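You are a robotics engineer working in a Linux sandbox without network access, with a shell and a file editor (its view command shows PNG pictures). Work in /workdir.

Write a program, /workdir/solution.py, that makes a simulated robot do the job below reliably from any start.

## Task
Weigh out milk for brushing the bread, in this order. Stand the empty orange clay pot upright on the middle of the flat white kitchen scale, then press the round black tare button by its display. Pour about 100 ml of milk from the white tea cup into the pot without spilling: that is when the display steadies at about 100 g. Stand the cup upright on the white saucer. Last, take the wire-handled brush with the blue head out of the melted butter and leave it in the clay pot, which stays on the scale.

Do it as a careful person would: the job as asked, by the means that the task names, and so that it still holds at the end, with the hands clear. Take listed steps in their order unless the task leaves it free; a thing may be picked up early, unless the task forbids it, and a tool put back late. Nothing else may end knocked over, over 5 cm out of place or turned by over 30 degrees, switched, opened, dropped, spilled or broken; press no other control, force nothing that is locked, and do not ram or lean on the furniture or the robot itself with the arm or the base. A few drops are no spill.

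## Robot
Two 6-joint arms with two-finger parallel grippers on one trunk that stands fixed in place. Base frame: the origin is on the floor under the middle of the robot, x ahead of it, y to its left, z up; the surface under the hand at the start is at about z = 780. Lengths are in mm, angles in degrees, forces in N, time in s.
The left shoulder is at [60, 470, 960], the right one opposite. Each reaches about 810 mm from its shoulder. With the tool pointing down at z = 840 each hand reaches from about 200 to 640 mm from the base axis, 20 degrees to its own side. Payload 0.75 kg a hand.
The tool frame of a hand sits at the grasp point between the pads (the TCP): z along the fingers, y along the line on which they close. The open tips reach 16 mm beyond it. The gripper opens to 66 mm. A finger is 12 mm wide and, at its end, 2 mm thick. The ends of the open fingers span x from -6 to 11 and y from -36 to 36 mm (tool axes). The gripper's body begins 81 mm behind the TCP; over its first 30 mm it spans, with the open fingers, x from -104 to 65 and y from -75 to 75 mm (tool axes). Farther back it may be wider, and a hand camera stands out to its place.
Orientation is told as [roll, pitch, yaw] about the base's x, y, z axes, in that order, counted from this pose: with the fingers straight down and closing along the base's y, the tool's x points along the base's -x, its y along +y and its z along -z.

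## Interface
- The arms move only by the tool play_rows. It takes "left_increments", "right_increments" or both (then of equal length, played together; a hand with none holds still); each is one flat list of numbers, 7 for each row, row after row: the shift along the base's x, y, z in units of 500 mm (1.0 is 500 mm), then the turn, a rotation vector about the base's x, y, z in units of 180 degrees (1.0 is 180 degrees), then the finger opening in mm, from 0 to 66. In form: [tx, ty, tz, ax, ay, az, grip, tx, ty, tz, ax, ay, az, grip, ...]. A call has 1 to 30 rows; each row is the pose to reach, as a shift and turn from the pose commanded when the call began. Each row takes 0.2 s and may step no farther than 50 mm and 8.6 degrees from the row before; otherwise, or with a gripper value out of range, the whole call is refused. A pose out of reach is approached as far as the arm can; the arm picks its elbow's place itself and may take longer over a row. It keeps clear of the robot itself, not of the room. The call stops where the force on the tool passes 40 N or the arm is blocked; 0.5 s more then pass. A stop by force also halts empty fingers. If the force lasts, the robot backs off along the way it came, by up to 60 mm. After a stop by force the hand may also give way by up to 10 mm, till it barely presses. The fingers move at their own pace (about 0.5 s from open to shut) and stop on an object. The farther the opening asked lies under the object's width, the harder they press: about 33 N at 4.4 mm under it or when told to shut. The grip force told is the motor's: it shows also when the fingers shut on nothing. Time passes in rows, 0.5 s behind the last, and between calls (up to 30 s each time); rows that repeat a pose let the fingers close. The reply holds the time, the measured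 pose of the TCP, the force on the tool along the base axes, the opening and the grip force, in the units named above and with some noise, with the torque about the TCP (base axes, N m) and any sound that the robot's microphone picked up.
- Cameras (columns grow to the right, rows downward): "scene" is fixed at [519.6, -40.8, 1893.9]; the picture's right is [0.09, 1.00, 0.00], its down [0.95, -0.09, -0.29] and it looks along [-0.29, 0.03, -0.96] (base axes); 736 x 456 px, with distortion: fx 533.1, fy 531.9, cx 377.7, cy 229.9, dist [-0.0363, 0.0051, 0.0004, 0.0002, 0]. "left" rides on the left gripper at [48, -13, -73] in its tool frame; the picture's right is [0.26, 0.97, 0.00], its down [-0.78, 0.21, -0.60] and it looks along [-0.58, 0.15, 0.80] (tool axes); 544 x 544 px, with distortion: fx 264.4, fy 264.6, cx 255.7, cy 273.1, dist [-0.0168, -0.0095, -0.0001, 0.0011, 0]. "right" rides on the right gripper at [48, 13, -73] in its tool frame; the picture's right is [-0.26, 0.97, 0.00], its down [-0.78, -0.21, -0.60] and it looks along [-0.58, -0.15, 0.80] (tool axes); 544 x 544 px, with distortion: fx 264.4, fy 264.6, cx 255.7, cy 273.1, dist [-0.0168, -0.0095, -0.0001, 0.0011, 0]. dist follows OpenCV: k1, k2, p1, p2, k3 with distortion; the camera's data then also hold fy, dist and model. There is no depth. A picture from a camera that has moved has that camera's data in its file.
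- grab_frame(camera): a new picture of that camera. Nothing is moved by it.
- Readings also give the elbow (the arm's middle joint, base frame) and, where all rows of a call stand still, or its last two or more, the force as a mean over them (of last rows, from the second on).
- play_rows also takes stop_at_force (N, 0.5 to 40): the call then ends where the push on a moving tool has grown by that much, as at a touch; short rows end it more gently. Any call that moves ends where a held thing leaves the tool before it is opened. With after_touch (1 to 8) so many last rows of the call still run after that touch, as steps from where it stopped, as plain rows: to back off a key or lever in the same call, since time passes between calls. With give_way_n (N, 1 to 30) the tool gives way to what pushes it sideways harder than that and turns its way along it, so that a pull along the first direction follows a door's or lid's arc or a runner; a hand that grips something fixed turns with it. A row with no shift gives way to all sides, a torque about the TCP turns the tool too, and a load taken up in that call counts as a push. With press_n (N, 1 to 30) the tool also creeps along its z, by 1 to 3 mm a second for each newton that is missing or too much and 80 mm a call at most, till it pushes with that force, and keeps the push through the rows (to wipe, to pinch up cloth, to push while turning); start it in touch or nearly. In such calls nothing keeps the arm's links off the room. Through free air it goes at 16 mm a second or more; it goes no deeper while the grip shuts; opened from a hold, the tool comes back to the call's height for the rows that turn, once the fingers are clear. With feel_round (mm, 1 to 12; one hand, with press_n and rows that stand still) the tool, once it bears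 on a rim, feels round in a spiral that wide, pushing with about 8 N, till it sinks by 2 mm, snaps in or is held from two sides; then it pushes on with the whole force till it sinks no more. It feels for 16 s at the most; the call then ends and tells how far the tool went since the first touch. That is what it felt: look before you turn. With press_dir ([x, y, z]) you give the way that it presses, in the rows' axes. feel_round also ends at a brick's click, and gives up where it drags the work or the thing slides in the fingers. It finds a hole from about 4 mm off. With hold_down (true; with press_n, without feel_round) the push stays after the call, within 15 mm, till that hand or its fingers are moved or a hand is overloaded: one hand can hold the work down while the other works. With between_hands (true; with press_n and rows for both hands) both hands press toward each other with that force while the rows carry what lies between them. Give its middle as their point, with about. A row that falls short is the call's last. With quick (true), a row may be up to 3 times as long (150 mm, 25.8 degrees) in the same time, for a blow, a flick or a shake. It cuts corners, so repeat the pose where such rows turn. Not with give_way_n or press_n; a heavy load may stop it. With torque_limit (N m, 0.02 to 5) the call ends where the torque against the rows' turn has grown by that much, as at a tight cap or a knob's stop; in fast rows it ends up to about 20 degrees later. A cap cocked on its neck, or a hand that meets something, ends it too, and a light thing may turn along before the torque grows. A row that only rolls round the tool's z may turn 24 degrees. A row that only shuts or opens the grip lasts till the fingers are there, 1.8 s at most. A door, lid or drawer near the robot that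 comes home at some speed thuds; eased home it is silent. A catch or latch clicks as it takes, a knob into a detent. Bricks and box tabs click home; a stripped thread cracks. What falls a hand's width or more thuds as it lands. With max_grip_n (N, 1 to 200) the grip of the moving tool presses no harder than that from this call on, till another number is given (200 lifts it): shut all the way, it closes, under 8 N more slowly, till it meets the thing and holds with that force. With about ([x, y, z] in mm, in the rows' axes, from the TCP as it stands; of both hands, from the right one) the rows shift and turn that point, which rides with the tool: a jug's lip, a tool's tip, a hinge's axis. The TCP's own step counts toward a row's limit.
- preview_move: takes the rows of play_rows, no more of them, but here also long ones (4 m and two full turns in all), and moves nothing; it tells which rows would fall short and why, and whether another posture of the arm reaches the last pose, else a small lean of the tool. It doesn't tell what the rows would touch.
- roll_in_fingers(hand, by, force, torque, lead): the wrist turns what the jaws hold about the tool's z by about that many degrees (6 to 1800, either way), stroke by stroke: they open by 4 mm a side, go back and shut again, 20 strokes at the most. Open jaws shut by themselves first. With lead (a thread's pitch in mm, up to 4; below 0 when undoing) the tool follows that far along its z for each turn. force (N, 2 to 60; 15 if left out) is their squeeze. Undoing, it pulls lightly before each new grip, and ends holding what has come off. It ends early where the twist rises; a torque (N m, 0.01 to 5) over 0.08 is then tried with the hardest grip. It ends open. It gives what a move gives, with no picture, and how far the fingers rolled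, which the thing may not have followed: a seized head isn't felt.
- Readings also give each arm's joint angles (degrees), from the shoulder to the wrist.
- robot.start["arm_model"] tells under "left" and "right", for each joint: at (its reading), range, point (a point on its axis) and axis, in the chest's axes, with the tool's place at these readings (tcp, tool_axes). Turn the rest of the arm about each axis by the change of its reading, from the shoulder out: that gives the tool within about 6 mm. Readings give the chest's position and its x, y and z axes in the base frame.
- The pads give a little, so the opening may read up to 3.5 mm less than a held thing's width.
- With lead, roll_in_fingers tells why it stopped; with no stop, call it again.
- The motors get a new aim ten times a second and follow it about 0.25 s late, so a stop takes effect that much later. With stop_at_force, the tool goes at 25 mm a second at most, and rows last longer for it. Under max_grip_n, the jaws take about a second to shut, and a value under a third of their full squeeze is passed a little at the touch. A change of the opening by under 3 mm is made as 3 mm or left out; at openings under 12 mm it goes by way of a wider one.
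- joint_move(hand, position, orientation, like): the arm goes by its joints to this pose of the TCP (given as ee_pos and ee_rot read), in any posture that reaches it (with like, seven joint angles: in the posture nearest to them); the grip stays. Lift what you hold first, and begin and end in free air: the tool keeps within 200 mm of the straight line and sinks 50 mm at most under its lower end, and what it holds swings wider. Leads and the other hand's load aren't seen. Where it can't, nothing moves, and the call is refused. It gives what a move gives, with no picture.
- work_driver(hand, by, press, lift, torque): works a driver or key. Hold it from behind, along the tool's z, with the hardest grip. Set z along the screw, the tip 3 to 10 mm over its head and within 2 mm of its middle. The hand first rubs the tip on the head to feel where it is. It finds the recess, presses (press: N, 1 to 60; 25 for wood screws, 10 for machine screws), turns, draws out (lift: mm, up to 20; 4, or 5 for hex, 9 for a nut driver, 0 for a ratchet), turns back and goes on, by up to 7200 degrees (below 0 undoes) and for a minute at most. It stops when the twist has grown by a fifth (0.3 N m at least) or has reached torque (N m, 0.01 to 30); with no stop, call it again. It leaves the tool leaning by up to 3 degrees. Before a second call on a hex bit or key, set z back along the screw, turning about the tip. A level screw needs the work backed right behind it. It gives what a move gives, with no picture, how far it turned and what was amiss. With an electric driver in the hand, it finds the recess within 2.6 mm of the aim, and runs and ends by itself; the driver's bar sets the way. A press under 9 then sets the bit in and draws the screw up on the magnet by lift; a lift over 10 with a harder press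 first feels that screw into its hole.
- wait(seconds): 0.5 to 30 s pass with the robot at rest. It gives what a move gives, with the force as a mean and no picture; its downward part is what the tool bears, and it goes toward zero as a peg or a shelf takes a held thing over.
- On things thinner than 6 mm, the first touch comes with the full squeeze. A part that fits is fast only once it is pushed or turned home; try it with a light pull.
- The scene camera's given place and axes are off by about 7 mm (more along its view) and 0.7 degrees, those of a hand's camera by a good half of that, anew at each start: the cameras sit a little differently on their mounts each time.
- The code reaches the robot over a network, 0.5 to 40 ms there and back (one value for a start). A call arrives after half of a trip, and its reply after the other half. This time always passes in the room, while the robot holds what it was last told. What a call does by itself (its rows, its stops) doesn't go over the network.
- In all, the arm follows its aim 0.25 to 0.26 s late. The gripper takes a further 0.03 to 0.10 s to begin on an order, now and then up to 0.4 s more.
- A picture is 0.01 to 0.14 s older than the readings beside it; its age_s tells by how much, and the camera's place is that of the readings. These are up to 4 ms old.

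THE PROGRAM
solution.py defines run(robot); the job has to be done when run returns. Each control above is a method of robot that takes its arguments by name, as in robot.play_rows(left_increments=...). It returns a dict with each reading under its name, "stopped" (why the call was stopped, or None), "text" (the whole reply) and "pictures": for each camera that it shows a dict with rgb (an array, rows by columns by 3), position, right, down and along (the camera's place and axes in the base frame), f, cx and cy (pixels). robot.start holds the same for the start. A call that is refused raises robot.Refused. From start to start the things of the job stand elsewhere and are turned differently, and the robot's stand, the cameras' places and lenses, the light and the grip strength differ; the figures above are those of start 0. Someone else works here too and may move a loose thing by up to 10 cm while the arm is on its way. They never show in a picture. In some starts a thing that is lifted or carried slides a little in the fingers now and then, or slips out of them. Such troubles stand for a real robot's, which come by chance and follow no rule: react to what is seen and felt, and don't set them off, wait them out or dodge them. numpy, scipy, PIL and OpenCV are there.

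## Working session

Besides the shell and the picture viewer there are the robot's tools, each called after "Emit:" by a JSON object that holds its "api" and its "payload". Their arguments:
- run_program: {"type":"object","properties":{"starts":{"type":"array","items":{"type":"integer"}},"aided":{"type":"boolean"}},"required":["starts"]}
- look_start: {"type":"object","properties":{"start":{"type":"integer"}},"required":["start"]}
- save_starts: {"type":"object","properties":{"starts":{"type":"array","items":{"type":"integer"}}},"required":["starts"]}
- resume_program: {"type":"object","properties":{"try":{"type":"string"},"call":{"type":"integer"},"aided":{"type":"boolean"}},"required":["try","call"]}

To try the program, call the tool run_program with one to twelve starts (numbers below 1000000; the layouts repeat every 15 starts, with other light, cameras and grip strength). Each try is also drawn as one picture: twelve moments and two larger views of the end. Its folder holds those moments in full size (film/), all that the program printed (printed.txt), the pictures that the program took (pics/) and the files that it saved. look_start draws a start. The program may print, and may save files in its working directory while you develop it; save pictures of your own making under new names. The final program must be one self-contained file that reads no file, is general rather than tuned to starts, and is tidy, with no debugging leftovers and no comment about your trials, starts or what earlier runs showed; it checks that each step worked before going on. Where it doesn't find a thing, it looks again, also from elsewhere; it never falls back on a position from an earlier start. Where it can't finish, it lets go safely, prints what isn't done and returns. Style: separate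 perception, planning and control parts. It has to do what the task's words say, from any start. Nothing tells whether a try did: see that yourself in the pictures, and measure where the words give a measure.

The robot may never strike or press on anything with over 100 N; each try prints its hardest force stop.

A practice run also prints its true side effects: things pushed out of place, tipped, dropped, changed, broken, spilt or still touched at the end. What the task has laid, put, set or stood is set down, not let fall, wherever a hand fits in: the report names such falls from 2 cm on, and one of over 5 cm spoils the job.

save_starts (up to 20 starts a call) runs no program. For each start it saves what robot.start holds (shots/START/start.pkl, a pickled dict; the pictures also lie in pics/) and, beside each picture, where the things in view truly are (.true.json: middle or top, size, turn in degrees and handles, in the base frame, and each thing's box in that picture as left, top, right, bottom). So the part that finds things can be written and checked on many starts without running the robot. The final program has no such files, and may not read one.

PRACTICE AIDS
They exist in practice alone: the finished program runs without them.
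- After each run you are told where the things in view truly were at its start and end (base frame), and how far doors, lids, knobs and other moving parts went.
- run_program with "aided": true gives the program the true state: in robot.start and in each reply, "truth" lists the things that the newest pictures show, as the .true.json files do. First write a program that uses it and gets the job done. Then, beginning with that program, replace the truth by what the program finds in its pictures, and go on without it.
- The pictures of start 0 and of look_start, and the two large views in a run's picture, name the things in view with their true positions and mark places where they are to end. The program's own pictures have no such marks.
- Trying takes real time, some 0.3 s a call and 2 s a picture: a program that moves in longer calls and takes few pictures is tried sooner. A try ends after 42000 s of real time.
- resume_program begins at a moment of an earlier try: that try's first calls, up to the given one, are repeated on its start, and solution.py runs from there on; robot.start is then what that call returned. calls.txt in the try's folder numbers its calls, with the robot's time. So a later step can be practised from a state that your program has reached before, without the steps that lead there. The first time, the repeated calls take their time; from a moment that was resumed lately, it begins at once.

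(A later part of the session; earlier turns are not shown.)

```bash
cd /workdir && cat src/a_head.py src/b_geom.py src/c_perc.py
```

```text
"""Weigh out 100 g of milk into the clay pot and leave the basting brush in it.

Parts: geometry, perception, planning, control and the job itself.
Lengths are in mm, angles in degrees, weights in g, times in s.
"""
from contextlib import suppress
from dataclasses import dataclass, replace
from itertools import product

import cv2
import numpy as np
from scipy import ndimage
from scipy.spatial.transform import Rotation

# =============================================================================
# Geometry
# =============================================================================

X, Y, Z = np.eye(3)


def turn(vector):
    """The rotation matrix of a rotation vector."""
    return Rotation.from_rotvec(vector, degrees=True).as_matrix()


def turn_of(matrix):
    """The rotation vector of a rotation matrix."""
    return Rotation.from_matrix(matrix).as_rotvec(degrees=True)


def squared_up(matrix):
    """The rotation matrix that is nearest to the given one."""
    return Rotation.from_matrix(matrix).as_matrix()


def heading(azimuth):
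    """The level unit vector (or vectors) with this azimuth."""
    a = np.radians(azimuth)
    return np.stack([np.cos(a), np.sin(a), np.zeros_like(a)], axis=-1)


def azimuth_of(vector):
    return float(np.degrees(np.arctan2(vector[1], vector[0])))


def wrap(angle):
    return (angle + 180.0) % 360.0 - 180.0


def unit(vector):
    return vector / (np.linalg.norm(vector, axis=-1, keepdims=True) + 1e-12)


def level_distance(a, b):
    return float(np.hypot(a[0] - b[0], a[1] - b[1]))


class Pose:
    """A rigid placement: position p and axes R (as columns)."""

    def __init__(self, p=(0.0, 0.0, 0.0), R=None):
        self.p = np.array(p, float)
        self.R = np.eye(3) if R is None else np.array(R, float)

    def __matmul__(self, other):
        return Pose(self.p + self.R @ other.p, self.R @ other.R)

    def __call__(self, points):
        return np.asarray(points, float) @ self.R.T + self.p

    def inverse(self):
        return Pose(-self.R.T @ self.p, self.R.T)

    def shifted(self, shift):
        return Pose(self.p + shift, self.R)

    def nudged(self, six):
        """Shifted by six[:3] and turned about its own origin by six[3:]."""
        return Pose(self.p + six[:3], turn(six[3:]) @ self.R)

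    def toward(self, other, share):
        return self.nudged(share * self.gap_to(other))

    def gap_to(self, other):
        return np.r_[other.p - self.p, turn_of(other.R @ self.R.T)]

    @property
    def yaw(self):
        return azimuth_of(self.R[:, 0])

    @property
    def lean(self):
        """The angle between its z axis and the vertical."""
        return float(np.degrees(np.arccos(np.clip(self.R[2, 2], -1.0, 1.0))))


def upright(p, yaw=0.0):
    return Pose(p, turn(yaw * Z))


FINGERS_DOWN = np.diag([-1.0, 1.0, -1.0])


def fingers_down(p, yaw=0.0):
    return Pose(p, turn(yaw * Z) @ FINGERS_DOWN)


class Linkage:
    """An arm's kinematics: swing, shoulder, elbow and a roll-pitch-roll wrist."""

    FLANGE = np.array([[0.0, 0.0, 1.0], [0.0, 1.0, 0.0], [-1.0, 0.0, 0.0]])

    def __init__(self, model, chest):
        points = np.array(model["point"]) + chest
        self.shoulder, elbow, wrist = points[1], points[3], points[5]
        upper = elbow - self.shoulder
        self.lengths = (np.linalg.norm(upper), np.linalg.norm(wrist - elbow),
                        np.linalg.norm(np.array(model["tcp"]) + chest - wrist))
        outward = heading(azimuth_of(wrist - self.shoulder))
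        self.crank = np.degrees(np.arctan2(upper @ outward, upper[2])) - model["at"][1]
        self.limits = np.array(model["range"])[[0, 1, 3, 4, 5, 6]]

    def forearm_axes(self, q):
        return Rotation.from_euler("ZY", [q[0], q[1] + q[2] - 90.0], degrees=True).as_matrix()

    def elbow(self, q):
        slope = np.radians(q[1] + self.crank)
        return self.shoulder + self.lengths[0] * (np.sin(slope) * heading(q[0]) + np.cos(slope) * Z)

    def pose(self, q):
        forearm = self.forearm_axes(q)
        R = forearm @ Rotation.from_euler("XYX", q[3:], degrees=True).as_matrix() @ self.FLANGE
        return Pose(self.elbow(q) + self.lengths[1] * forearm[:, 0] + self.lengths[2] * R[:, 2], R)

    def wrist(self, pose):
        return pose.p - self.lengths[2] * pose.R[:, 2]

    def joints(self, pose):
        """The elbow-up joint angles that come nearest to the pose."""
        upper, fore, _ = self.lengths
        arm = self.wrist(pose) - self.shoulder
        span = np.clip(np.linalg.norm(arm), 50.0, upper + fore - 0.1)
        rise = np.degrees(np.arctan2(arm[2], np.hypot(arm[0], arm[1])))
        at_shoulder = np.degrees(np.arccos((upper ** 2 + span ** 2 - fore ** 2) / (2 * upper * span)))
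        at_wrist = np.degrees(np.arccos((fore ** 2 + span ** 2 - upper ** 2) / (2 * fore * span)))
        shoulder = 90.0 - rise - at_shoulder - self.crank
        q = [azimuth_of(arm), shoulder, 90.0 - rise + at_wrist - shoulder]
        hand = self.forearm_axes(q).T @ pose.R @ self.FLANGE.T
        return np.r_[q, Rotation.from_matrix(hand).as_euler("XYX", degrees=True)]

    def spare(self, pose):
        """How much farther the arm could stretch."""
        return sum(self.lengths[:2]) - np.linalg.norm(self.wrist(pose) - self.shoulder)

    def margin(self, pose):
        """How far the arm is from a full stretch and from its joints' ends; it should be above 0."""
        q = self.joints(pose)
        ends = np.minimum(q - self.limits[:, 0], self.limits[:, 1] - q).min()
        return float(min((self.spare(pose) - 25.0) / 2, ends - 8.0, q[4] - 12.0))


# =============================================================================
# Perception
# =============================================================================

TABLE = 780.0

# Each cue maps a picture to a value that is high on one kind of surface.
CUES = {
    "white": lambda r, g, b: np.minimum(np.minimum(r, g), b),
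    "dark": lambda r, g, b: 1.0 - r,
    "orange": lambda r, g, b: 1.5 * (r - b),
    "blue": lambda r, g, b: b - r,
}


class View:
    """A picture with its lens, its place, and the part that the fingers leave free."""

    def __init__(self, picture):
        self.rgb = cv2.GaussianBlur(picture["rgb"].astype(np.float32) / 255.0, (0, 0), 0.7)
        self.focal = np.array([picture["f"], picture["fy"]])
        self.centre = np.array([picture["cx"], picture["cy"]])
        self.distortion = np.array(picture["dist"], float)
        axes = np.array([picture["right"], picture["down"], picture["along"]]).T
        self.pose = Pose(picture["position"], squared_up(axes))
        self.free = np.pad(np.ones(np.array(self.rgb.shape[:2]) - 4, np.uint8), 2)
        self.cues = {}

    def pixels(self, points):
        local = self.pose.inverse()(points)
        x, y = np.moveaxis(np.clip(local[..., :2] / np.maximum(local[..., 2:], 1e-3), -1.8, 1.8), -1, 0)
        k1, k2, p1, p2, k3 = self.distortion
        rr = np.minimum(x * x + y * y, 2.8)
        gain = 1 + rr * (k1 + rr * (k2 + rr * k3))
        bent = [x * gain + 2 * p1 * x * y + p2 * (rr + 2 * x * x),
                y * gain + 2 * p2 * x * y + p1 * (rr + 2 * y * y)]
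        return np.stack(bent, axis=-1) * self.focal + self.centre

    def ray(self, pixel):
        bent = ((pixel - self.centre) / self.focal).reshape(1, 1, 2)
        return self.pose.R @ unit(np.append(cv2.undistortPoints(bent, np.eye(3), self.distortion), 1.0))

    def sample(self, cue, pixels):
        """The cue's value at the pixels, and whether each of them can be seen."""
        if cue not in self.cues:
            self.cues[cue] = CUES[cue](*np.moveaxis(self.rgb, -1, 0))
        at = [pixels[..., 1], pixels[..., 0]]
        return (ndimage.map_coordinates(self.cues[cue], at, order=1, mode="nearest"),
                ndimage.map_coordinates(self.free, at, order=0) > 0)


# --- The hand's own fingers ---------------------------------------------------

def fingertips(width, side):
    """The two fingertip corners that the hand's camera sees, the nearer first, in the tool frame."""
    return np.array([[6.0, -side * width / 2, 16.0], [6.0, side * width / 2, 16.0]])


def finger_wedges(side):
    """For each finger, the two directions in the picture between which it runs from its tip."""
    return 90.0 + side * np.array([[93.0, 15.0], [-70.0, 5.0]])


def hide_fingers(view, tips, side):
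    for apex, (first, last) in zip(view.pixels(tips), finger_wedges(side)):
        wedge = np.vstack([apex, apex + 1000 * heading(np.linspace(first, last, 4))[:, :2]])
        corners = [wedge.round().astype(np.int32)]
        cv2.fillPoly(view.free, corners, 0)
        cv2.polylines(view.free, corners, True, 0, 16)


def camera_place(view, tips, side):
    """Where the camera truly is, from its dark fingertips seen against white; or None."""
    patch = grid(np.zeros(3), (40, 40, 0), 1.0)[:, :2].reshape(81, 81, 2)
    normal, moment = np.zeros((3, 3)), np.zeros(3)
    for tip, wedge in zip(tips, finger_wedges(side)):
        pixels = view.pixels(tip) + patch
        value, _ = view.sample("white", pixels)
        low, high = np.percentile(value, [2, 80])
        labels, count = ndimage.label(value < 0.6 * low + 0.4 * high)
        if high - low < 0.2 or count == 0:
            return None
        finger = pixels[labels == 1 + np.bincount(labels.ravel())[1:].argmax()]
        apex = finger[np.argsort(finger @ heading(wedge.mean())[:2])[:4]].mean(axis=0)
        across = np.eye(3) - np.outer(view.ray(apex), view.ray(apex))
        normal, moment = normal + across, moment + across @ tip
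    place = np.linalg.solve(normal, moment)
    return place if np.linalg.norm(place - view.pose.p) < 16.0 else None


# --- What the things look like ------------------------------------------------

@dataclass
class Edge:
    """Points of an outline, level in a thing's frame, with the directions in which a cue falls."""
    cue: str
    points: np.ndarray
    outward: np.ndarray
    glossy: bool = False    # a glossy edge may just as well rise as fall

    def fall(self, inner, outer):
        return np.abs(inner - outer) if self.glossy else inner - outer


def circle(cue, radius, count, centre=(0.0, 0.0, 0.0), glossy=False):
    rays = heading(np.arange(count) * 360.0 / count)
    return Edge(cue, centre + radius * rays, rays, glossy)


def lines(cue, ends, step, z=0.0):
    """Straight edges, each given by its two ends; the cue is high on their left."""
    points, outward = [], []
    for a, b in np.dstack([ends, np.full((len(ends), 2), z)]):
        count = max(int(np.linalg.norm(b - a) / step), 1)
        points += [a + (b - a) * (k + 0.5) / count for k in range(count)]
        outward += [np.cross(unit(b - a), Z)] * count
    return Edge(cue, np.array(points), np.array(outward))


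def rectangle(cue, centre, half, cut, step):
    """The edge of a rectangle, without the last `cut` mm at each corner."""
    a, b = half
    sides = np.array([[(a, cut - b), (a, b - cut)], [(a - cut, b), (cut - a, b)]])
    return lines(cue, np.vstack([sides, -sides]) + centre[:2], step, centre[2])


def wire(cue, half_way, thickness, step):
    """Both sides of a wire that runs along the corners and back along their mirror image."""
    corners = np.vstack([half_way, np.array(half_way)[-2::-1] * (1, -1)])
    middle = lines(cue, np.stack([corners[:-1], corners[1:]], axis=1), step)
    outward = np.vstack([middle.outward, -middle.outward])
    return Edge(cue, np.tile(middle.points, (2, 1)) + thickness / 2 * outward, outward)


def attitudes(yaws, slopes=(0.0,)):
    return np.array([turn(yaw * Z) @ turn(-slope * Y) for yaw, slope in product(yaws, slopes)])


@dataclass
class Thing:
    """What a thing looks like, about an origin that is `height` above the surface under it."""
    name: str
    height: float
    edges: list
    colour: tuple           # a cue, its least value, and the radii round the origin that have it
    grain: float            # the step of the coarse search
    turns: np.ndarray       # the attitudes in which it may be found
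    play: tuple             # how far a coarse attitude may be off, about each axis


POT_RADIUS, CUP_RADIUS = 60.3, 44.2
PAN = np.array([0.0, 18.0, 0.0])
BUTTON = np.array([54.8, -86.0, 2.7])
DISPLAY, DISPLAY_HALF = np.array([0.0, -86.0, 2.3]), (29.9, 11.9)
ROUND = (attitudes([0.0]), (0.7, 0.7, 0.01))

POT = Thing("pot", 62.0, [circle("orange", POT_RADIUS, 60)], ("orange", 0.4, [55.0, 57.5]), 4.0, *ROUND)
CUP = Thing("cup", 84.5, [circle("white", CUP_RADIUS, 60)], ("white", 0.35, [20.0, 36.0]), 3.0, *ROUND)
SAUCER = Thing("saucer", 12.0, [circle("white", 70.3, 60)], ("white", 0.45, [25.0, 58.0]), 4.0, *ROUND)
HANDLE = Thing("cup's handle", CUP.height,
               [lines("white", [[(54, -4.5), (74, -4.5)], [(74, 4.5), (54, 4.5)]], 2.0, z=-35.0)],
               CUP.colour, 4.0, attitudes(range(0, 360, 3)), ROUND[1])
CONTROLS = [rectangle("dark", DISPLAY, DISPLAY_HALF, 2.0, 6.0), circle("dark", 9.0, 12, BUTTON)]
SCALE = Thing("scale", 17.5, [rectangle("white", np.zeros(3), (85.0, 110.0), 20.0, 9.0), *CONTROLS],
              ("white", 0.4, [40.0, 72.0]), 6.0, attitudes(range(0, 360, 6)), (0.7, 0.7, 8.0))
PANEL = Thing("scale's display", SCALE.height,
              [lines("white", [[(-85, -30), (-85, -90)], [(-65, -110), (65, -110)], [(85, -90), (85, -50)]], 7.0),
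               *CONTROLS], SCALE.colour, 4.5, SCALE.turns, (2.5, 2.5, 2.5))
HEAD_SIDES = [[(-12, -17), (12, -17)], [(14.5, -15), (14.5, 15)], [(12, 17), (-12, 17)]]
WIRES = wire("white", [(18, 5), (93.5, 4.2), (100.5, 8), (108.5, 7.5), (113.5, 0)], 2.6, 5.0)
BRUSH = Thing("brush", 27.0, [lines("blue", HEAD_SIDES, 2.5), WIRES],
              ("blue", 0.15, [6.0, 12.0]), 2.5, attitudes(range(0, 360, 3), range(0, 49, 12)), (5.0, 6.0, 4.0))
HEAD = replace(BRUSH, edges=BRUSH.edges[:1])
CLOSE_UPS = {
    "pot": replace(POT, edges=[circle("orange", POT_RADIUS, 150)], grain=2.0),
    "cup": replace(CUP, edges=[circle("white", radius, 120, glossy=True) for radius in (43.4, 40.4)], grain=1.2),
    "brush": replace(BRUSH, edges=[lines("blue", HEAD_SIDES, 1.5), replace(WIRES, glossy=True)], grain=2.0),
}


# --- Finding them ---------------------------------------------------------------

def grid(centre, half, step):
    axes = [np.arange(-(h // s), h // s + 1) * s for h, s in zip(half, np.broadcast_to(step, 3))]
    return centre + np.stack(np.meshgrid(*axes), axis=-1).reshape(-1, 3)


def with_colour(view, thing, places):
    """Those of the places that have the thing's colour, the strongest first."""
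    cue, least, radii = thing.colour
    points = np.vstack([circle(cue, radius, 7).points for radius in radii])
    value, free = view.sample(cue, view.pixels(places[:, None] + points))
    good = (((value > least) & free).sum(axis=1) >= 0.65 * free.sum(axis=1)) & (free.mean(axis=1) > 0.2)
    return places[good][np.argsort(-value[good].mean(axis=1))]


def likeness(view, thing, places, turns):
    """For each place with its attitude, how much the picture looks like the thing there, up to 1."""
    total = seen = 0.0
    for edge in thing.edges:
        sides = np.stack([edge.points + s * thing.grain * edge.outward for s in (-0.8, 0.8)])
        points = places[:, None, None] + sides @ turns.transpose(0, 2, 1)[:, None]
        value, free = view.sample(edge.cue, view.pixels(points))
        free = free.all(axis=1)
        total = total + (np.tanh(edge.fall(value[:, 0], value[:, 1]) / 0.12) * free).sum(axis=1)
        seen = seen + free.sum(axis=1)
    return total / (0.7 * seen + 0.3 * sum(len(edge.points) for edge in thing.edges))


def likely_poses(view, thing, places, turns, count=3):
    """The best few matches among the places with their attitudes that differ from one another."""
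    scores = [score for k in range(0, len(places), 1000)
              for score in likeness(view, thing, places[k:k + 1000], turns[k:k + 1000])]
    best = []
    for k in np.argsort(scores)[::-1][:200]:
        pose = Pose(places[k], turns[k])
        if len(best) < count and all(np.abs(pose.gap_to(other)).max() > 3 * thing.grain for other in best):
            best.append(pose)
    return best


def trace(view, edge, pose, reach):
    """Looks across the edge, up to `reach` mm away, for where the picture has it."""
    pixels = view.pixels(pose(edge.points))
    along = unit(view.pixels(pose(edge.points + np.cross(Z, edge.outward))) - pixels)
    out = view.pixels(pose(edge.points + edge.outward)) - pixels
    across = out - along * (out * along).sum(axis=1, keepdims=True)
    span = np.maximum(reach * np.linalg.norm(across, axis=1), 2.0)[:, None]
    across, shares = unit(across), np.linspace(-1.0, 1.0, 33)
    probes = pixels[:, None] + (span * shares)[..., None] * across[:, None]
    inner, free = view.sample(edge.cue, probes - across[:, None])
    outer, _ = view.sample(edge.cue, probes + across[:, None])
    fall = edge.fall(inner, outer)
    peaks = np.pad((fall[:, 1:-1] >= fall[:, :-2]) & (fall[:, 1:-1] > fall[:, 2:]), ((0, 0), (1, 1)))
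    merit = peaks * (fall > 0.035) * np.sqrt(np.abs(fall)) * np.exp(-shares ** 2)
    best, rows = merit.argmax(axis=1), np.arange(len(pixels))
    seen = free[:, 16]
    return probes[rows, best], across, seen, seen & free[rows, best] & (merit[rows, best] > 0)


@dataclass
class Sighting:
    pose: Pose
    match: float            # the share of the visible outline that the picture confirms
    visible: float          # the share of the outline that is in view


def fit(view, thing, guess, doubt, pivot=None):
    """Fits the outline to the picture; doubt is how far each shift and turn of the pivot may be off."""
    guess = Pose(guess.p, squared_up(guess.R))
    pivot = pivot or guess
    local = pivot.inverse() @ guess
    points = np.vstack([edge.points for edge in thing.edges])
    stiffness, change = np.diag(1.0 / np.array(doubt) ** 2), np.zeros(6)

    def pose(six):
        return pivot @ Pose().nudged(six) @ local

    for reach in np.array([2.0, 1.4, 1.0, 0.6, 0.4]) * thing.grain:
        traces = [trace(view, edge, pose(change), reach) for edge in thing.edges]
        hits, across, seen, found = (np.concatenate(part) for part in zip(*traces))

        def miss(six):
            return ((view.pixels(pose(six)(points)) - hits) * across).sum(axis=1)

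        for _ in range(3):
            misses = miss(change)
            slope = np.array([miss(change + 0.01 * step) - misses for step in np.eye(6)]).T / 0.01
            spread = max(1.5 * np.median(np.abs(misses[found])), 0.4) if found.any() else 1.0
            weighted = slope.T * (found / (spread ** 2 + misses ** 2))
            change -= np.linalg.solve(weighted @ slope + stiffness, weighted @ misses + stiffness @ change)
    tolerance = 1.0 + 0.5 * view.focal[0] / np.linalg.norm(guess(points) - view.pose.p, axis=1)
    confirmed = found & (np.abs(miss(change)) < tolerance)
    return Sighting(pose(change), confirmed.sum() / max(seen.sum(), 1), seen.mean())


def best_fit(view, thing, places, turns, doubt, pivot=None):
    """The pose of the thing near one of the places with their attitudes, or None if it isn't there."""
    fits = [fit(view, thing, pose, doubt, pivot) for pose in likely_poses(view, thing, places, turns)]
    fits = [one for one in fits if one.match > 0.6 and one.match * one.visible > 0.15]
    return max(fits, key=lambda one: one.match * (0.5 + one.visible)).pose if fits else None


def search(view, thing, centre, half, turns=None, play=None):
    """Looks for the thing in a box, at the places that have its colour."""
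    turns = thing.turns if turns is None else turns
    places = with_colour(view, thing, grid(centre, half, (thing.grain, thing.grain, 10.0)))[:150000 // len(turns)]
    return best_fit(view, thing, np.repeat(places, len(turns), axis=0), np.tile(turns, (len(places), 1, 1)),
                    (30.0, 30.0, 6.0 + half[2] / 3, *(play or thing.play)))


def track(view, thing, pose, reach=16.0, play=None):
    """Looks for the thing close to where it is thought to be."""
    places = grid(pose.p, (reach, reach, 10.0), (thing.grain / 1.5, thing.grain / 1.5, 5.0))
    found = best_fit(view, thing, places, np.tile(pose.R, (len(places), 1, 1)),
                     (10.0, 10.0, 6.0, *(play or thing.play)))
    return found if found and np.abs(found.p - pose.p).max() < reach + 6.0 else None


def track_held(view, thing, tool, pose, moves):
    """Looks for a thing between the fingers, which hide most of it; it may have made one of the moves."""
    local, thing = tool.inverse() @ pose, CLOSE_UPS[thing.name]
    poses = [tool @ move @ local for move in moves]
    likely = likely_poses(view, thing, np.array([p.p for p in poses]), np.array([p.R for p in poses]), 4)
    fits = [fit(view, thing, guess, (2.0, 1.5, 3.0, 2.0, 2.0, 1.5), tool) for guess in (pose, *likely)]
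    scores = np.array([one.match * one.visible for one in fits])
    scores[0] *= 1.2
    return fits[scores.argmax()].pose if scores.max() > 0.15 else None


def seatings():
    """The ways in which the shutting fingers may shift a thing."""
    return [Pose(shift) for shift in grid(np.zeros(3), (6.0, 5.0, 6.0), (1.5, 1.25, 1.5))]


def slides(thing):
    """The ways in which a thing may slide and swing between the pads."""
    swings = {"pot": [0], "cup": range(-12, 13, 4), "brush": range(-45, 13, 3)}[thing.name]
    return [Pose([x, 0.0, z], turn(swing * Y)) for x, z, swing in product(range(-8, 9, 2), range(-6, 36, 2), swings)]


def saucer_under(view, cup, place):
    """Looks for the saucer round the place, in what the cup leaves free of the picture."""
    rings = [circle("white", radius, 24, z * Z).points for radius, z in ((47.0, 0.0), (46.0, -50.0), (36.0, -86.0))]
    outline = view.pixels(cup(np.vstack(rings))).round().astype(np.int32)
    cv2.fillConvexPoly(view.free, cv2.convexHull(outline), 0)
    return search(view, SAUCER, np.r_[place[:2], TABLE + SAUCER.height], (140.0, 140.0, 10.0))


def holds_brush(view, pot):
    """Whether the brush's head lies in the pot."""
    return search(view, HEAD, pot.p - 30.0 * Z, (45.0, 45.0, 10.0), attitudes(range(0, 360, 10), [36.0])) is not None


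def with_handle(view, cup):
    """The cup's pose with x toward its handle, or None if the handle can't be made out."""
    scores = likeness(view, HANDLE, np.tile(cup.p, (len(HANDLE.turns), 1)), HANDLE.turns)
    return Pose(cup.p, HANDLE.turns[scores.argmax()]) if scores.max() > 0.6 else None


# --- Reading the display ----------------------------------------------------------

# The pen strokes of the display's type, in hundredths of its size.
STROKES = {
    "0": "24,4 16,9 11,22 11,49 16,61 28,65 39,61 44,49 44,23 39,9 30,4 24,4",
    "1": "12,56 30,65 30,6 | 11,5 48,5",
    "2": "11,55 18,63 32,64 41,60 44,49 40,39 16,18 9,5 46,6",
    "3": "11,55 19,63 34,64 43,57 42,44 26,34 43,28 46,15 38,5 18,5 9,15",
    "4": "40,4 40,64 31,61 6,20 50,19",
    "5": "43,64 13,64 12,35 31,41 43,35 46,18 38,6 20,5 10,14",
    "6": "43,58 35,64 20,63 11,49 12,18 19,6 32,4 43,9 46,24 42,36 32,39 10,33",
    "7": "10,64 46,64 29,31 24,20 22,4",
    "8": "21,34 11,50 15,62 30,65 43,59 43,44 22,34 10,26 12,9 28,3 43,8 47,23 34,38",
    "9": "12,12 22,4 37,7 45,23 44,53 37,62 25,65 14,60 10,48 13,34 22,29 41,33",
    "g": "47,48 46,-7 38,-15 23,-16 13,-10 | 47,43 25,48 14,45 10,28 14,9 23,5 47,11",
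    "-": "9,26 24,26",
}
ADVANCES = {"g": 61.1, "-": 33.3, " ": 27.8, **dict.fromkeys("0123456789", 55.6)}


class DisplayReader:
    """Reads the scale by comparing its display with a drawing of every weight."""

    WEIGHTS = np.arange(-9, 600)
    SPOTS = grid(np.zeros(3), (28.0, 10.0, 0.0), 1.0)

    def __init__(self):
        ink = np.array([self.drawn(f"{weight} g") for weight in self.WEIGHTS])
        x, y, _ = (self.SPOTS / np.append(DISPLAY_HALF, 1.0)).T
        self.shading = np.linalg.qr(np.c_[x ** 0, x, y, x * x, x ** 30, y ** 16])[0]
        self.drawings = [self.contrast(ndimage.gaussian_filter(ink, (0, 0.6 * blur, blur)).reshape(len(ink), -1))
                         for blur in (0.7, 1.1, 1.6)]

    @staticmethod
    def drawn(text):
        """The ink of the text at each spot. The pen is a quarter wider than high."""
        length = sum(ADVANCES[letter] for letter in text)
        size = min(0.215, 51.4 / length)
        canvas, start = np.zeros((21 * 10, 57 * 8), np.uint8), -length / 2
        for letter in text:
            for stroke in STROKES[letter].split("|") if letter in STROKES else ():
                corners = np.array([corner.split(",") for corner in stroke.split()], float) + (start, -24.0)
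                corners = (corners * size + (28.5, 10.5)) * (8, 10) - 0.5
                cv2.polylines(canvas, [corners.round().astype(np.int32)], False, 255, round(100 * size))
            start += ADVANCES[letter]
        return cv2.resize(canvas, (57, 21), interpolation=cv2.INTER_AREA).astype(float)

    def contrast(self, patches):
        return unit(patches - patches @ self.shading @ self.shading.T)

    def read(self, view, scale):
        """The weight shown, or None if it isn't clear."""
        shifts = grid(DISPLAY, (1.5, 1.0, 0.0), 0.5)
        patches, free = view.sample("dark", view.pixels(scale(shifts[:, None] + self.SPOTS)))
        patches = self.contrast(patches)
        scores = np.max([(drawings @ patches.T).max(axis=1) for drawings in self.drawings], axis=0)
        second, best = np.sort(scores)[-2:]
        clear = free.all() and best > 0.85 and 1.0 - second > 1.15 * (1.0 - best)
        return int(self.WEIGHTS[scores.argmax()]) if clear else None
```

```bash
cd /workdir && cat src/d_plan.py src/e_ctrl.py
```

```text
# =============================================================================
# Planning
# =============================================================================

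TARGET = 100.0
STAND_EDGE = 185.0          # the robot's own stand reaches this far ahead
GAPE = 44.0                 # how far the fingers open to take a thing
LIP = np.array([43.0, 0.0, 0.0])
POT_DEPTH, BRUSH_TIP = 53.0, np.array([-33.5, 0.0, 0.0])
WAITING_TILT, FLOWING_TILT, FULL_TILT = 24.0, 60.0, 88.0
GRAMS_PER_DEGREE = 4.8

# The tool's pose in the frame of the thing that it holds. The cup's x points to where it pours.
POT_HOLD = fingers_down([0.0, 56.0, -15.0])
CUP_HOLD = Pose([0.0, 41.0, -16.0], turn(10.0 * Y) @ np.diag([1.0, -1.0, -1.0]))
BRUSH_HOLD = np.array([80.0, 0.0, 0.0])


class Unable(Exception):
    """The job can't go on."""


def choose(hand, options, poses_of, what):
    """Of the (cost, option) pairs, the cheapest option whose tool poses are well within reach."""
    def merit(cost, option):
        poses = poses_of(option)
        off_stand = min(pose([0.0, s * GAPE / 2, 0.0])[0] - STAND_EDGE - 15.0 + 2 * max(pose.p[2] - 870.0, 0.0)
                        for pose in poses for s in (-1, 1))
        margin = min(off_stand, *map(hand.margin, poses))
        return min(margin, 12.0) - cost - 100.0 * (margin < -6.0)

    score, option = max(((merit(*pair), pair[1]) for pair in options), key=lambda item: item[0])
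    if score < -100.0:
        raise Unable(f"{what} is out of reach")
    return option


def park_pose(side):
    """Out of the way, and out of the scene camera's view of the work."""
    return fingers_down([250.0, side * 560.0, 1020.0], side * 10.0)


def work_area(side):
    """The middle and the half size of the part of the table that an arm serves."""
    return np.array([390.0, side * 270.0, TABLE]), np.array([190.0, 370.0, 0.0])


def aim_pose(hand, target, ray, distance, swing=0.0, slant=0.0):
    """The camera sees the target along the ray (tool axes); the tool leans out as far as reach needs."""
    azimuth = azimuth_of(target - hand.shoulder)
    turns = [turn(azimuth * Z) @ turn(-lean * Y) @ turn(hand.side * (15.0 + swing) * Z) @ FINGERS_DOWN
             for lean in np.arange(slant, 41.0, 5.0)]
    poses = [Pose(target - R @ (distance * unit(ray) + hand.camera.p), R) for R in turns]
    return max(poses, key=lambda pose: min(hand.margin(pose), 10.0))


def look_poses(hand, target, distance):
    """Poses from which the camera sees the target clear of the fingers, from different sides."""
    ray = np.array([-0.15, 0.04 * hand.side, 1.0])
    return [aim_pose(hand, target, ray, distance + more, swing, slant)
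            for more, swing, slant in ((0.0, 0.0, 0.0), (20.0, -30.0, 20.0), (50.0, 30.0, 10.0))]


def fingertip_poses(hand, scale):
    """Poses from which the camera sees the fingertips against the white scale."""
    ray = fingertips(0.0, hand.side)[0] - hand.camera.p
    return [aim_pose(hand, scale(PAN / 2), ray, 175.0, swing) for swing in (0.0, -30.0, 30.0)]


def watch_way(scale):
    """The left hand's way to where it sees the display from under the pouring arm."""
    watch = Pose(scale(DISPLAY) + (-117.0, 46.0, 88.0), turn([-17.8, -31.8, 46.7]) @ FINGERS_DOWN)
    return [fingers_down(scale.p + (-100.0, 300.0, 200.0), 10.0), watch.shifted([-20.0, 120.0, 50.0]), watch]


def pot_place(scale):
    """The pot's pose on the middle of the scale."""
    return upright(scale(PAN) + POT.height * Z)


def cup_place(saucer):
    """Where the cup's origin is when it stands on a saucer at this place."""
    return np.r_[saucer[:2], TABLE + 4.0 + CUP.height]


def with_hover(tool):
    return [tool, tool.shifted(70.0 * Z)]


def pot_grasp(hand, pot):
    """The pot's pose and the hold on it: a pinch of its wall, from a side that brings the scale in reach."""
    def tool_poses(option):
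        pose, hold = option
        return with_hover(pose @ hold) + with_hover(upright(pot_place(hand.scale).p, pose.yaw) @ hold)

    best = azimuth_of(hand.shoulder - hand.scale.p) - 90.0
    options = [(0.05 * abs(off) + 0.25 * abs(lean), (upright(pot.p, best + off), POT_HOLD @ Pose(R=turn(lean * Y))))
               for off, lean in product(range(-120, 121, 5), (0, -10, 10, -20, 20))]
    return choose(hand, options, tool_poses, "the pot")


def cup_grasp(hand, cup):
    """A pinch of the cup's wall that keeps the handle away from the fingers and from the lip."""
    options = [(0.05 * abs(off - 200), upright(cup.p, cup.yaw - off)) for off in range(150, 301, 5)]
    return choose(hand, options, lambda pose: with_hover(pose @ CUP_HOLD), "the cup"), CUP_HOLD


def brush_grasp(hand, brush):
    """A pinch across the wires from above, with the fingertips clear of the table."""
    point = brush(BRUSH_HOLD)
    point[2] = max(point[2], TABLE + 16.0)
    options = [(0.4 * lean, fingers_down(point, brush.yaw) @ Pose(R=turn(-lean * Y))) for lean in range(0, 36, 5)]
    return brush, brush.inverse() @ choose(hand, options, with_hover, "the brush")


def button_press(hand, button):
    """The pose in which the shut fingertips touch the button."""
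    options = [(0.05 * abs(yaw - 30), fingers_down(button + 16.0 * Z, yaw)) for yaw in range(-30, 61, 10)]
    return choose(hand, options, with_hover, "the tare button")


def standing_pose(hand, point, yaw):
    """The pose in which the held thing stands upright with its origin at the point, at about this yaw."""
    options = [(0.04 * abs(off), upright(point, yaw + off)) for off in range(-180, 180, 5)]
    return choose(hand, options, lambda pose: with_hover(pose @ hand.hold), f"the {hand.load.name}'s place")


def resting_brush(hand, pot):
    """The pose in which the held brush has its tip on the pot's floor and its handle just over the rim."""
    def resting(yaw, slope, roll):
        tip = pot.p - (POT_DEPTH - 5.0) * Z - 20.0 * heading(yaw)
        return upright(tip, yaw) @ Pose(R=turn(roll * X) @ turn(-slope * Y)) @ Pose(-BRUSH_TIP)

    def option(yaw, slope, roll):
        pose = resting(yaw, slope, roll)
        wrist_turn = abs(hand.roll(pose @ hand.hold) - hand.roll(hand.pose))
        return 0.05 * wrist_turn + 0.5 * (slope - 36) + 0.4 * abs(roll), pose

    options = [option(*angles) for angles in product(range(0, 360, 10), (36, 44, 52), (-20, -10, 0, 10, 20))]
    return choose(hand, options, lambda pose: with_hover(pose @ hand.hold), "the pot")


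def short_of(hand, pose):
    """The held thing's pose, moved back so that a leaning camera doesn't look past its place."""
    return pose.shifted(-120.0 * (pose @ hand.hold).R[:, 2] * (1, 1, 0))


def carrying_way(hand, start, end):
    """The held thing's poses from start to end. It turns the way round that the wrist allows,
    and bends toward the shoulder where the arm would have to stretch."""
    def way(swing):
        level = Pose(end.p, turn(-swing * Z) @ end.R)
        count = 2 + int(max(abs(swing) / 12.0, level_distance(start.p, end.p) / 30.0))
        return [start.toward(level, share).nudged(np.r_[0, 0, 0, 0, 0, share * swing])
                for share in np.linspace(0.0, 1.0, count)[1:]]

    def strain(poses):
        return max(hand.roll_limit - 7.0, *(abs(hand.roll(pose @ hand.hold)) for pose in poses))

    def drawn_in(pose):
        return pose.shifted(max(45.0 - hand.spare(pose @ hand.hold), 0.0) * heading(azimuth_of(hand.shoulder - pose.p)))

    swing = wrap(end.yaw - start.yaw)
    poses = min(way(swing), way(swing - np.copysign(360.0, swing)), key=strain)
    return [*map(drawn_in, poses[:-1]), end]


class PourPath:
    """The cup's poses for a pour: its lip stays over the pot, and its body and the hand clear the rim."""

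    def __init__(self, pot, azimuth):
        self.pot, self.azimuth, self.ahead = pot, azimuth, heading(azimuth)
        self.beside = upright(pot.p + 108.0 * Z + 112.0 * self.ahead, azimuth)
        self.waiting = self.tilted(WAITING_TILT)

    def tilted(self, tilt):
        angle = np.radians(tilt)
        height = 17.0 + min(85.0 * np.cos(angle), 65.0 / np.tan(angle)) + 1.5 * max(tilt - 58.0, 0.0)
        lip = self.pot.p + height * Z + (10.0 + 2.2 * max(38.0 - tilt, 0.0)) * self.ahead
        return upright(lip, self.azimuth) @ Pose(R=turn(tilt * Y)) @ Pose(-LIP)


def plan_pour(hand, pot):
    """Pours toward the shoulder, so that the tilt brings the wrist nearer."""
    def tool_poses(path):
        return [pose @ hand.hold for pose in (path.beside, *map(path.tilted, np.arange(WAITING_TILT, 76.0, 7.0)))]

    best = azimuth_of(hand.shoulder - pot.p) + 18.0
    return choose(hand, [(0.5 * abs(off), PourPath(pot, best + off)) for off in range(-15, 16, 3)],
                  tool_poses, "the pot")


def ramp(start, end, pace):
    """The tilts of the rows that lead from start to end."""
    return np.linspace(start, end, int(np.ceil(abs(end - start) / pace)) + 1)[1:]


def next_tilt(tilt, weight):
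    """How far to tilt next when the display shows this weight, and whether that ends the pour."""
    rest = np.clip((TARGET - weight) / GRAMS_PER_DEGREE, 0.0, FULL_TILT - tilt)
    return (tilt + rest, True) if rest < 7.5 else (tilt + min(rest - 4.0, 10.0), False)

# =============================================================================
# Control
# =============================================================================

ROW_TIME = 0.2
OPEN, SHUT = 66.0, 0.0
SLIDE_LIMIT = 11.0
# How far each joint's command runs ahead before friction lets the joint follow.
JOINT_SLACK = np.array([0.07, 0.55, 0.2, 0.1, 0.12, 0.1])


class Mishap(Exception):
    """Something went wrong that a new attempt may put right."""


class Halted(Mishap):
    """A move ended early: by force, by a block, or because the load left the fingers."""


class Body:
    """The robot, with its newest readings."""

    def __init__(self, robot):
        self.robot, self.reading = robot, robot.start

    def call(self, name, **arguments):
        self.reading = getattr(self.robot, name)(**arguments)

    def picture(self, camera):
        return self.robot.grab_frame(camera=camera)["pictures"][camera]


class Arm:
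    """Moves one arm to poses as its motors read them."""

    def __init__(self, body, name):
        self.body, self.name = body, name
        self.linkage = Linkage(body.robot.start["arm_model"][name], np.array(body.reading["chest position"]))
        self.grip = float(np.clip(self.width, SHUT, OPEN))
        self.slack = np.zeros(6)

    @property
    def pose(self):
        angles = self.body.reading[self.name + "_ee_rot"]
        R = Rotation.from_euler("xyz", angles, degrees=True).as_matrix() @ FINGERS_DOWN
        return Pose(self.body.reading[self.name + "_ee_pos"], R)

    @property
    def width(self):
        return self.body.reading[self.name + "_grip_width"]

    def play(self, steps, **options):
        """Plays rows given as shifts and turns from the present command."""
        rows = np.c_[np.array(steps) / [500, 500, 500, 180, 180, 180], np.full(len(steps), self.grip)]
        self.body.call("play_rows", **{self.name + "_increments": rows.ravel().tolist()}, **options)
        if self.body.reading["stopped"]:
            self.slack = np.zeros(6)
            raise Halted(self.body.reading["stopped"])

    def follow(self, poses, **options):
        """Goes through the poses, one a row, taking up the joints' slack on the way."""
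        link = self.linkage
        anchor = link.joints(self.pose)
        command = link.pose(anchor + self.slack)
        aim, steps = self.slack.copy(), []
        for pose in poses:
            q = link.joints(pose)
            moved = np.abs(q - anchor) > 0.08
            aim[moved] = (JOINT_SLACK * np.sign(q - anchor))[moved]
            anchor[moved] = q[moved]
            self.slack = self.slack + np.clip(aim - self.slack, -JOINT_SLACK * 0.7, JOINT_SLACK * 0.7)
            offset = link.pose(q).gap_to(link.pose(q + self.slack))
            steps.append(command.gap_to(pose.nudged(offset)))
        self.play(steps, **options)

    def between(self, start, end, share):
        """A pose on the straight way; a wide turn goes the way round that the wrist allows."""
        pose = start.toward(end, share)
        a, b = self.linkage.joints(start), self.linkage.joints(end)
        if np.abs(a - b).max() > 90.0:
            pose.R = self.linkage.pose(a + share * (b - a)).R
        return pose

    def move(self, *goals, speed=140.0, turn_speed=28.0, **options):
        """Goes through the goals, starting and ending softly."""
        poses = [self.pose, *goals]
        times = [0.0]
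        for a, b in zip(poses, poses[1:]):
            angle = 2 * np.linalg.norm(a.gap_to(self.between(a, b, 0.5))[3:])
            times.append(times[-1] + max(np.linalg.norm(b.p - a.p) / speed, angle / turn_speed, 0.01))

        def at(time):
            k = min(np.searchsorted(times, time, side="right"), len(goals))
            return self.between(poses[k - 1], poses[k], (time - times[k - 1]) / (times[k] - times[k - 1]))

        legs = int(np.ceil(times[-1] / (25 * ROW_TIME)))
        rows = int(np.ceil(times[-1] / legs / ROW_TIME)) + 3
        pace = np.minimum(np.minimum(np.arange(1, rows + 1), np.arange(rows, 0, -1)), 4)
        shares = np.r_[np.cumsum(pace) / pace.sum(), 1.0]
        for leg in range(legs):
            self.follow([at((leg + s) / legs * times[-1]) for s in shares], **options)

        self.grip = float(opening)
        self.play(np.zeros((4, 6)))


class Hand:
    """An arm with its camera and its load, corrected by what it has measured of itself."""

    def __init__(self, body, name):
        self.body, self.name, self.side = body, name, 1 if name == "left" else -1
        self.arm = Arm(body, name)
        self.shoulder, self.roll_limit = self.arm.linkage.shoulder, self.arm.linkage.limits[5, 1]
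        self.camera = self.arm.pose.inverse() @ View(body.robot.start["pictures"][name]).pose
        self.bias, self.level = np.eye(3), 0.0      # how the tool is turned and raised against its reading
        self.scale = None                           # the scale's pose as this hand finds it
        self.load = self.hold = None                # the held thing, and the tool's pose in its frame
        self.source = self.first_hold = None        # where that thing stood, and the hold when it was taken

    @property
    def pose(self):
        return Pose(self.arm.pose.p + self.level * Z, self.bias @ self.arm.pose.R)

    @property
    def load_pose(self):
        return self.pose @ self.hold.inverse()

    @property
    def tips(self):
        return self.pose(fingertips(self.arm.width, self.side))

    def as_read(self, pose):
        return Pose(pose.p - self.level * Z, self.bias.T @ pose.R)

    def distance_to(self, pose):
        """Counts a degree like a millimetre."""
        return np.linalg.norm(self.pose.gap_to(pose))

    def margin(self, pose):
        return self.arm.linkage.margin(self.as_read(pose))

    def spare(self, pose):
        return self.arm.linkage.spare(self.as_read(pose))

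    def roll(self, pose):
        return self.arm.linkage.joints(self.as_read(pose))[5]

    def view(self, whole=False):
        """A new picture; the fingers are masked unless the whole of it is asked for."""
        view = View(self.body.picture(self.name))
        view.pose = self.pose @ self.camera
        if not whole:
            hide_fingers(view, self.tips, self.side)
        return view

    def feel_load(self):
        if self.load and self.arm.width < 1.0:
            name, self.load = self.load.name, None
            raise Mishap(f"the {name} slipped out of the fingers")

    def go(self, *goals, speed=170.0, turn_speed=32.0):
        """Moves through free air. The joints' friction can pass for a push, so a stop is tried again."""
        stops = []
        while len(stops) < 7 and sum(self.distance_to(stop) < 6.0 for stop in stops) < 3:
            try:
                self.arm.move(*map(self.as_read, goals), speed=speed / (2 if stops else 1), turn_speed=turn_speed)
                return self.feel_load()
            except Halted:
                self.feel_load()
                stops.append(self.pose)
                goals = goals[np.argmin([self.distance_to(goal) for goal in goals]):]
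        raise Mishap(f"the {self.name} arm is blocked")

    def settle(self, goal, speed=170.0):
        """Goes to the goal and corrects what the soft joints left short."""
        self.go(goal, speed=speed)
        for _ in range(3):
            gap = self.pose.gap_to(goal)
            if np.linalg.norm(gap[:3]) > 1.5 or np.linalg.norm(gap[3:]) > 1.0:
                self.go(goal, speed=60.0)

    def touch(self, goal, force):
        """Creeps toward the goal till it meets something."""
        with suppress(Halted):
            self.arm.move(self.as_read(goal), speed=15.0, stop_at_force=force)

    def land(self):
        """Sinks till the fingers or their load bear lightly on something."""
        height = np.inf
        while height - self.pose.p[2] > 22.0:
            height = self.pose.p[2]
            with suppress(Halted):
                self.arm.play(np.zeros((10, 6)), press_n=3.0, press_dir=[0.0, 0.0, -1.0])

    def rise(self, height):
        """Goes straight up to this height, unless it is higher."""
        if self.pose.p[2] < height - 5.0:
            self.go(self.pose.shifted((height - self.pose.p[2]) * Z), speed=110.0)

    def take(self, thing, pose):
        """Shuts the fingers on the thing and tells whether they hold it."""
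        self.arm.set_grip(SHUT)
        if 1.5 < self.arm.width < 15.0:
            self.load, self.source, self.hold = thing, pose, pose.inverse() @ self.pose
            self.check_load(seatings(), 0.0)
            self.first_hold = self.hold
        return self.load is not None

    def check_load(self, moves=None, least=4.0):
        """Measures how the thing now sits between the fingers; a change under `least` is taken for noise."""
        pose = track_held(self.view(whole=True), self.load, self.pose, self.load_pose, moves or slides(self.load))
        if pose and np.linalg.norm(self.load_pose.gap_to(pose)) > least:
            self.hold = pose.inverse() @ self.pose

    def insist_on_hold(self):
        if np.linalg.norm(self.hold.p - self.first_hold.p) > SLIDE_LIMIT:
            raise Mishap(f"the {self.load.name} slid far in the fingers")

    def carry(self, *poses, speed=80.0, turn_speed=22.0):
        """Takes the held thing through these poses, and checks how it sits afterward."""
        self.go(*(pose @ self.hold for pose in poses), speed=speed, turn_speed=turn_speed)
        self.check_load()

    def release(self):
        self.load = None
        self.arm.set_grip(GAPE)
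        self.rise(self.pose.p[2] + 75.0)
```

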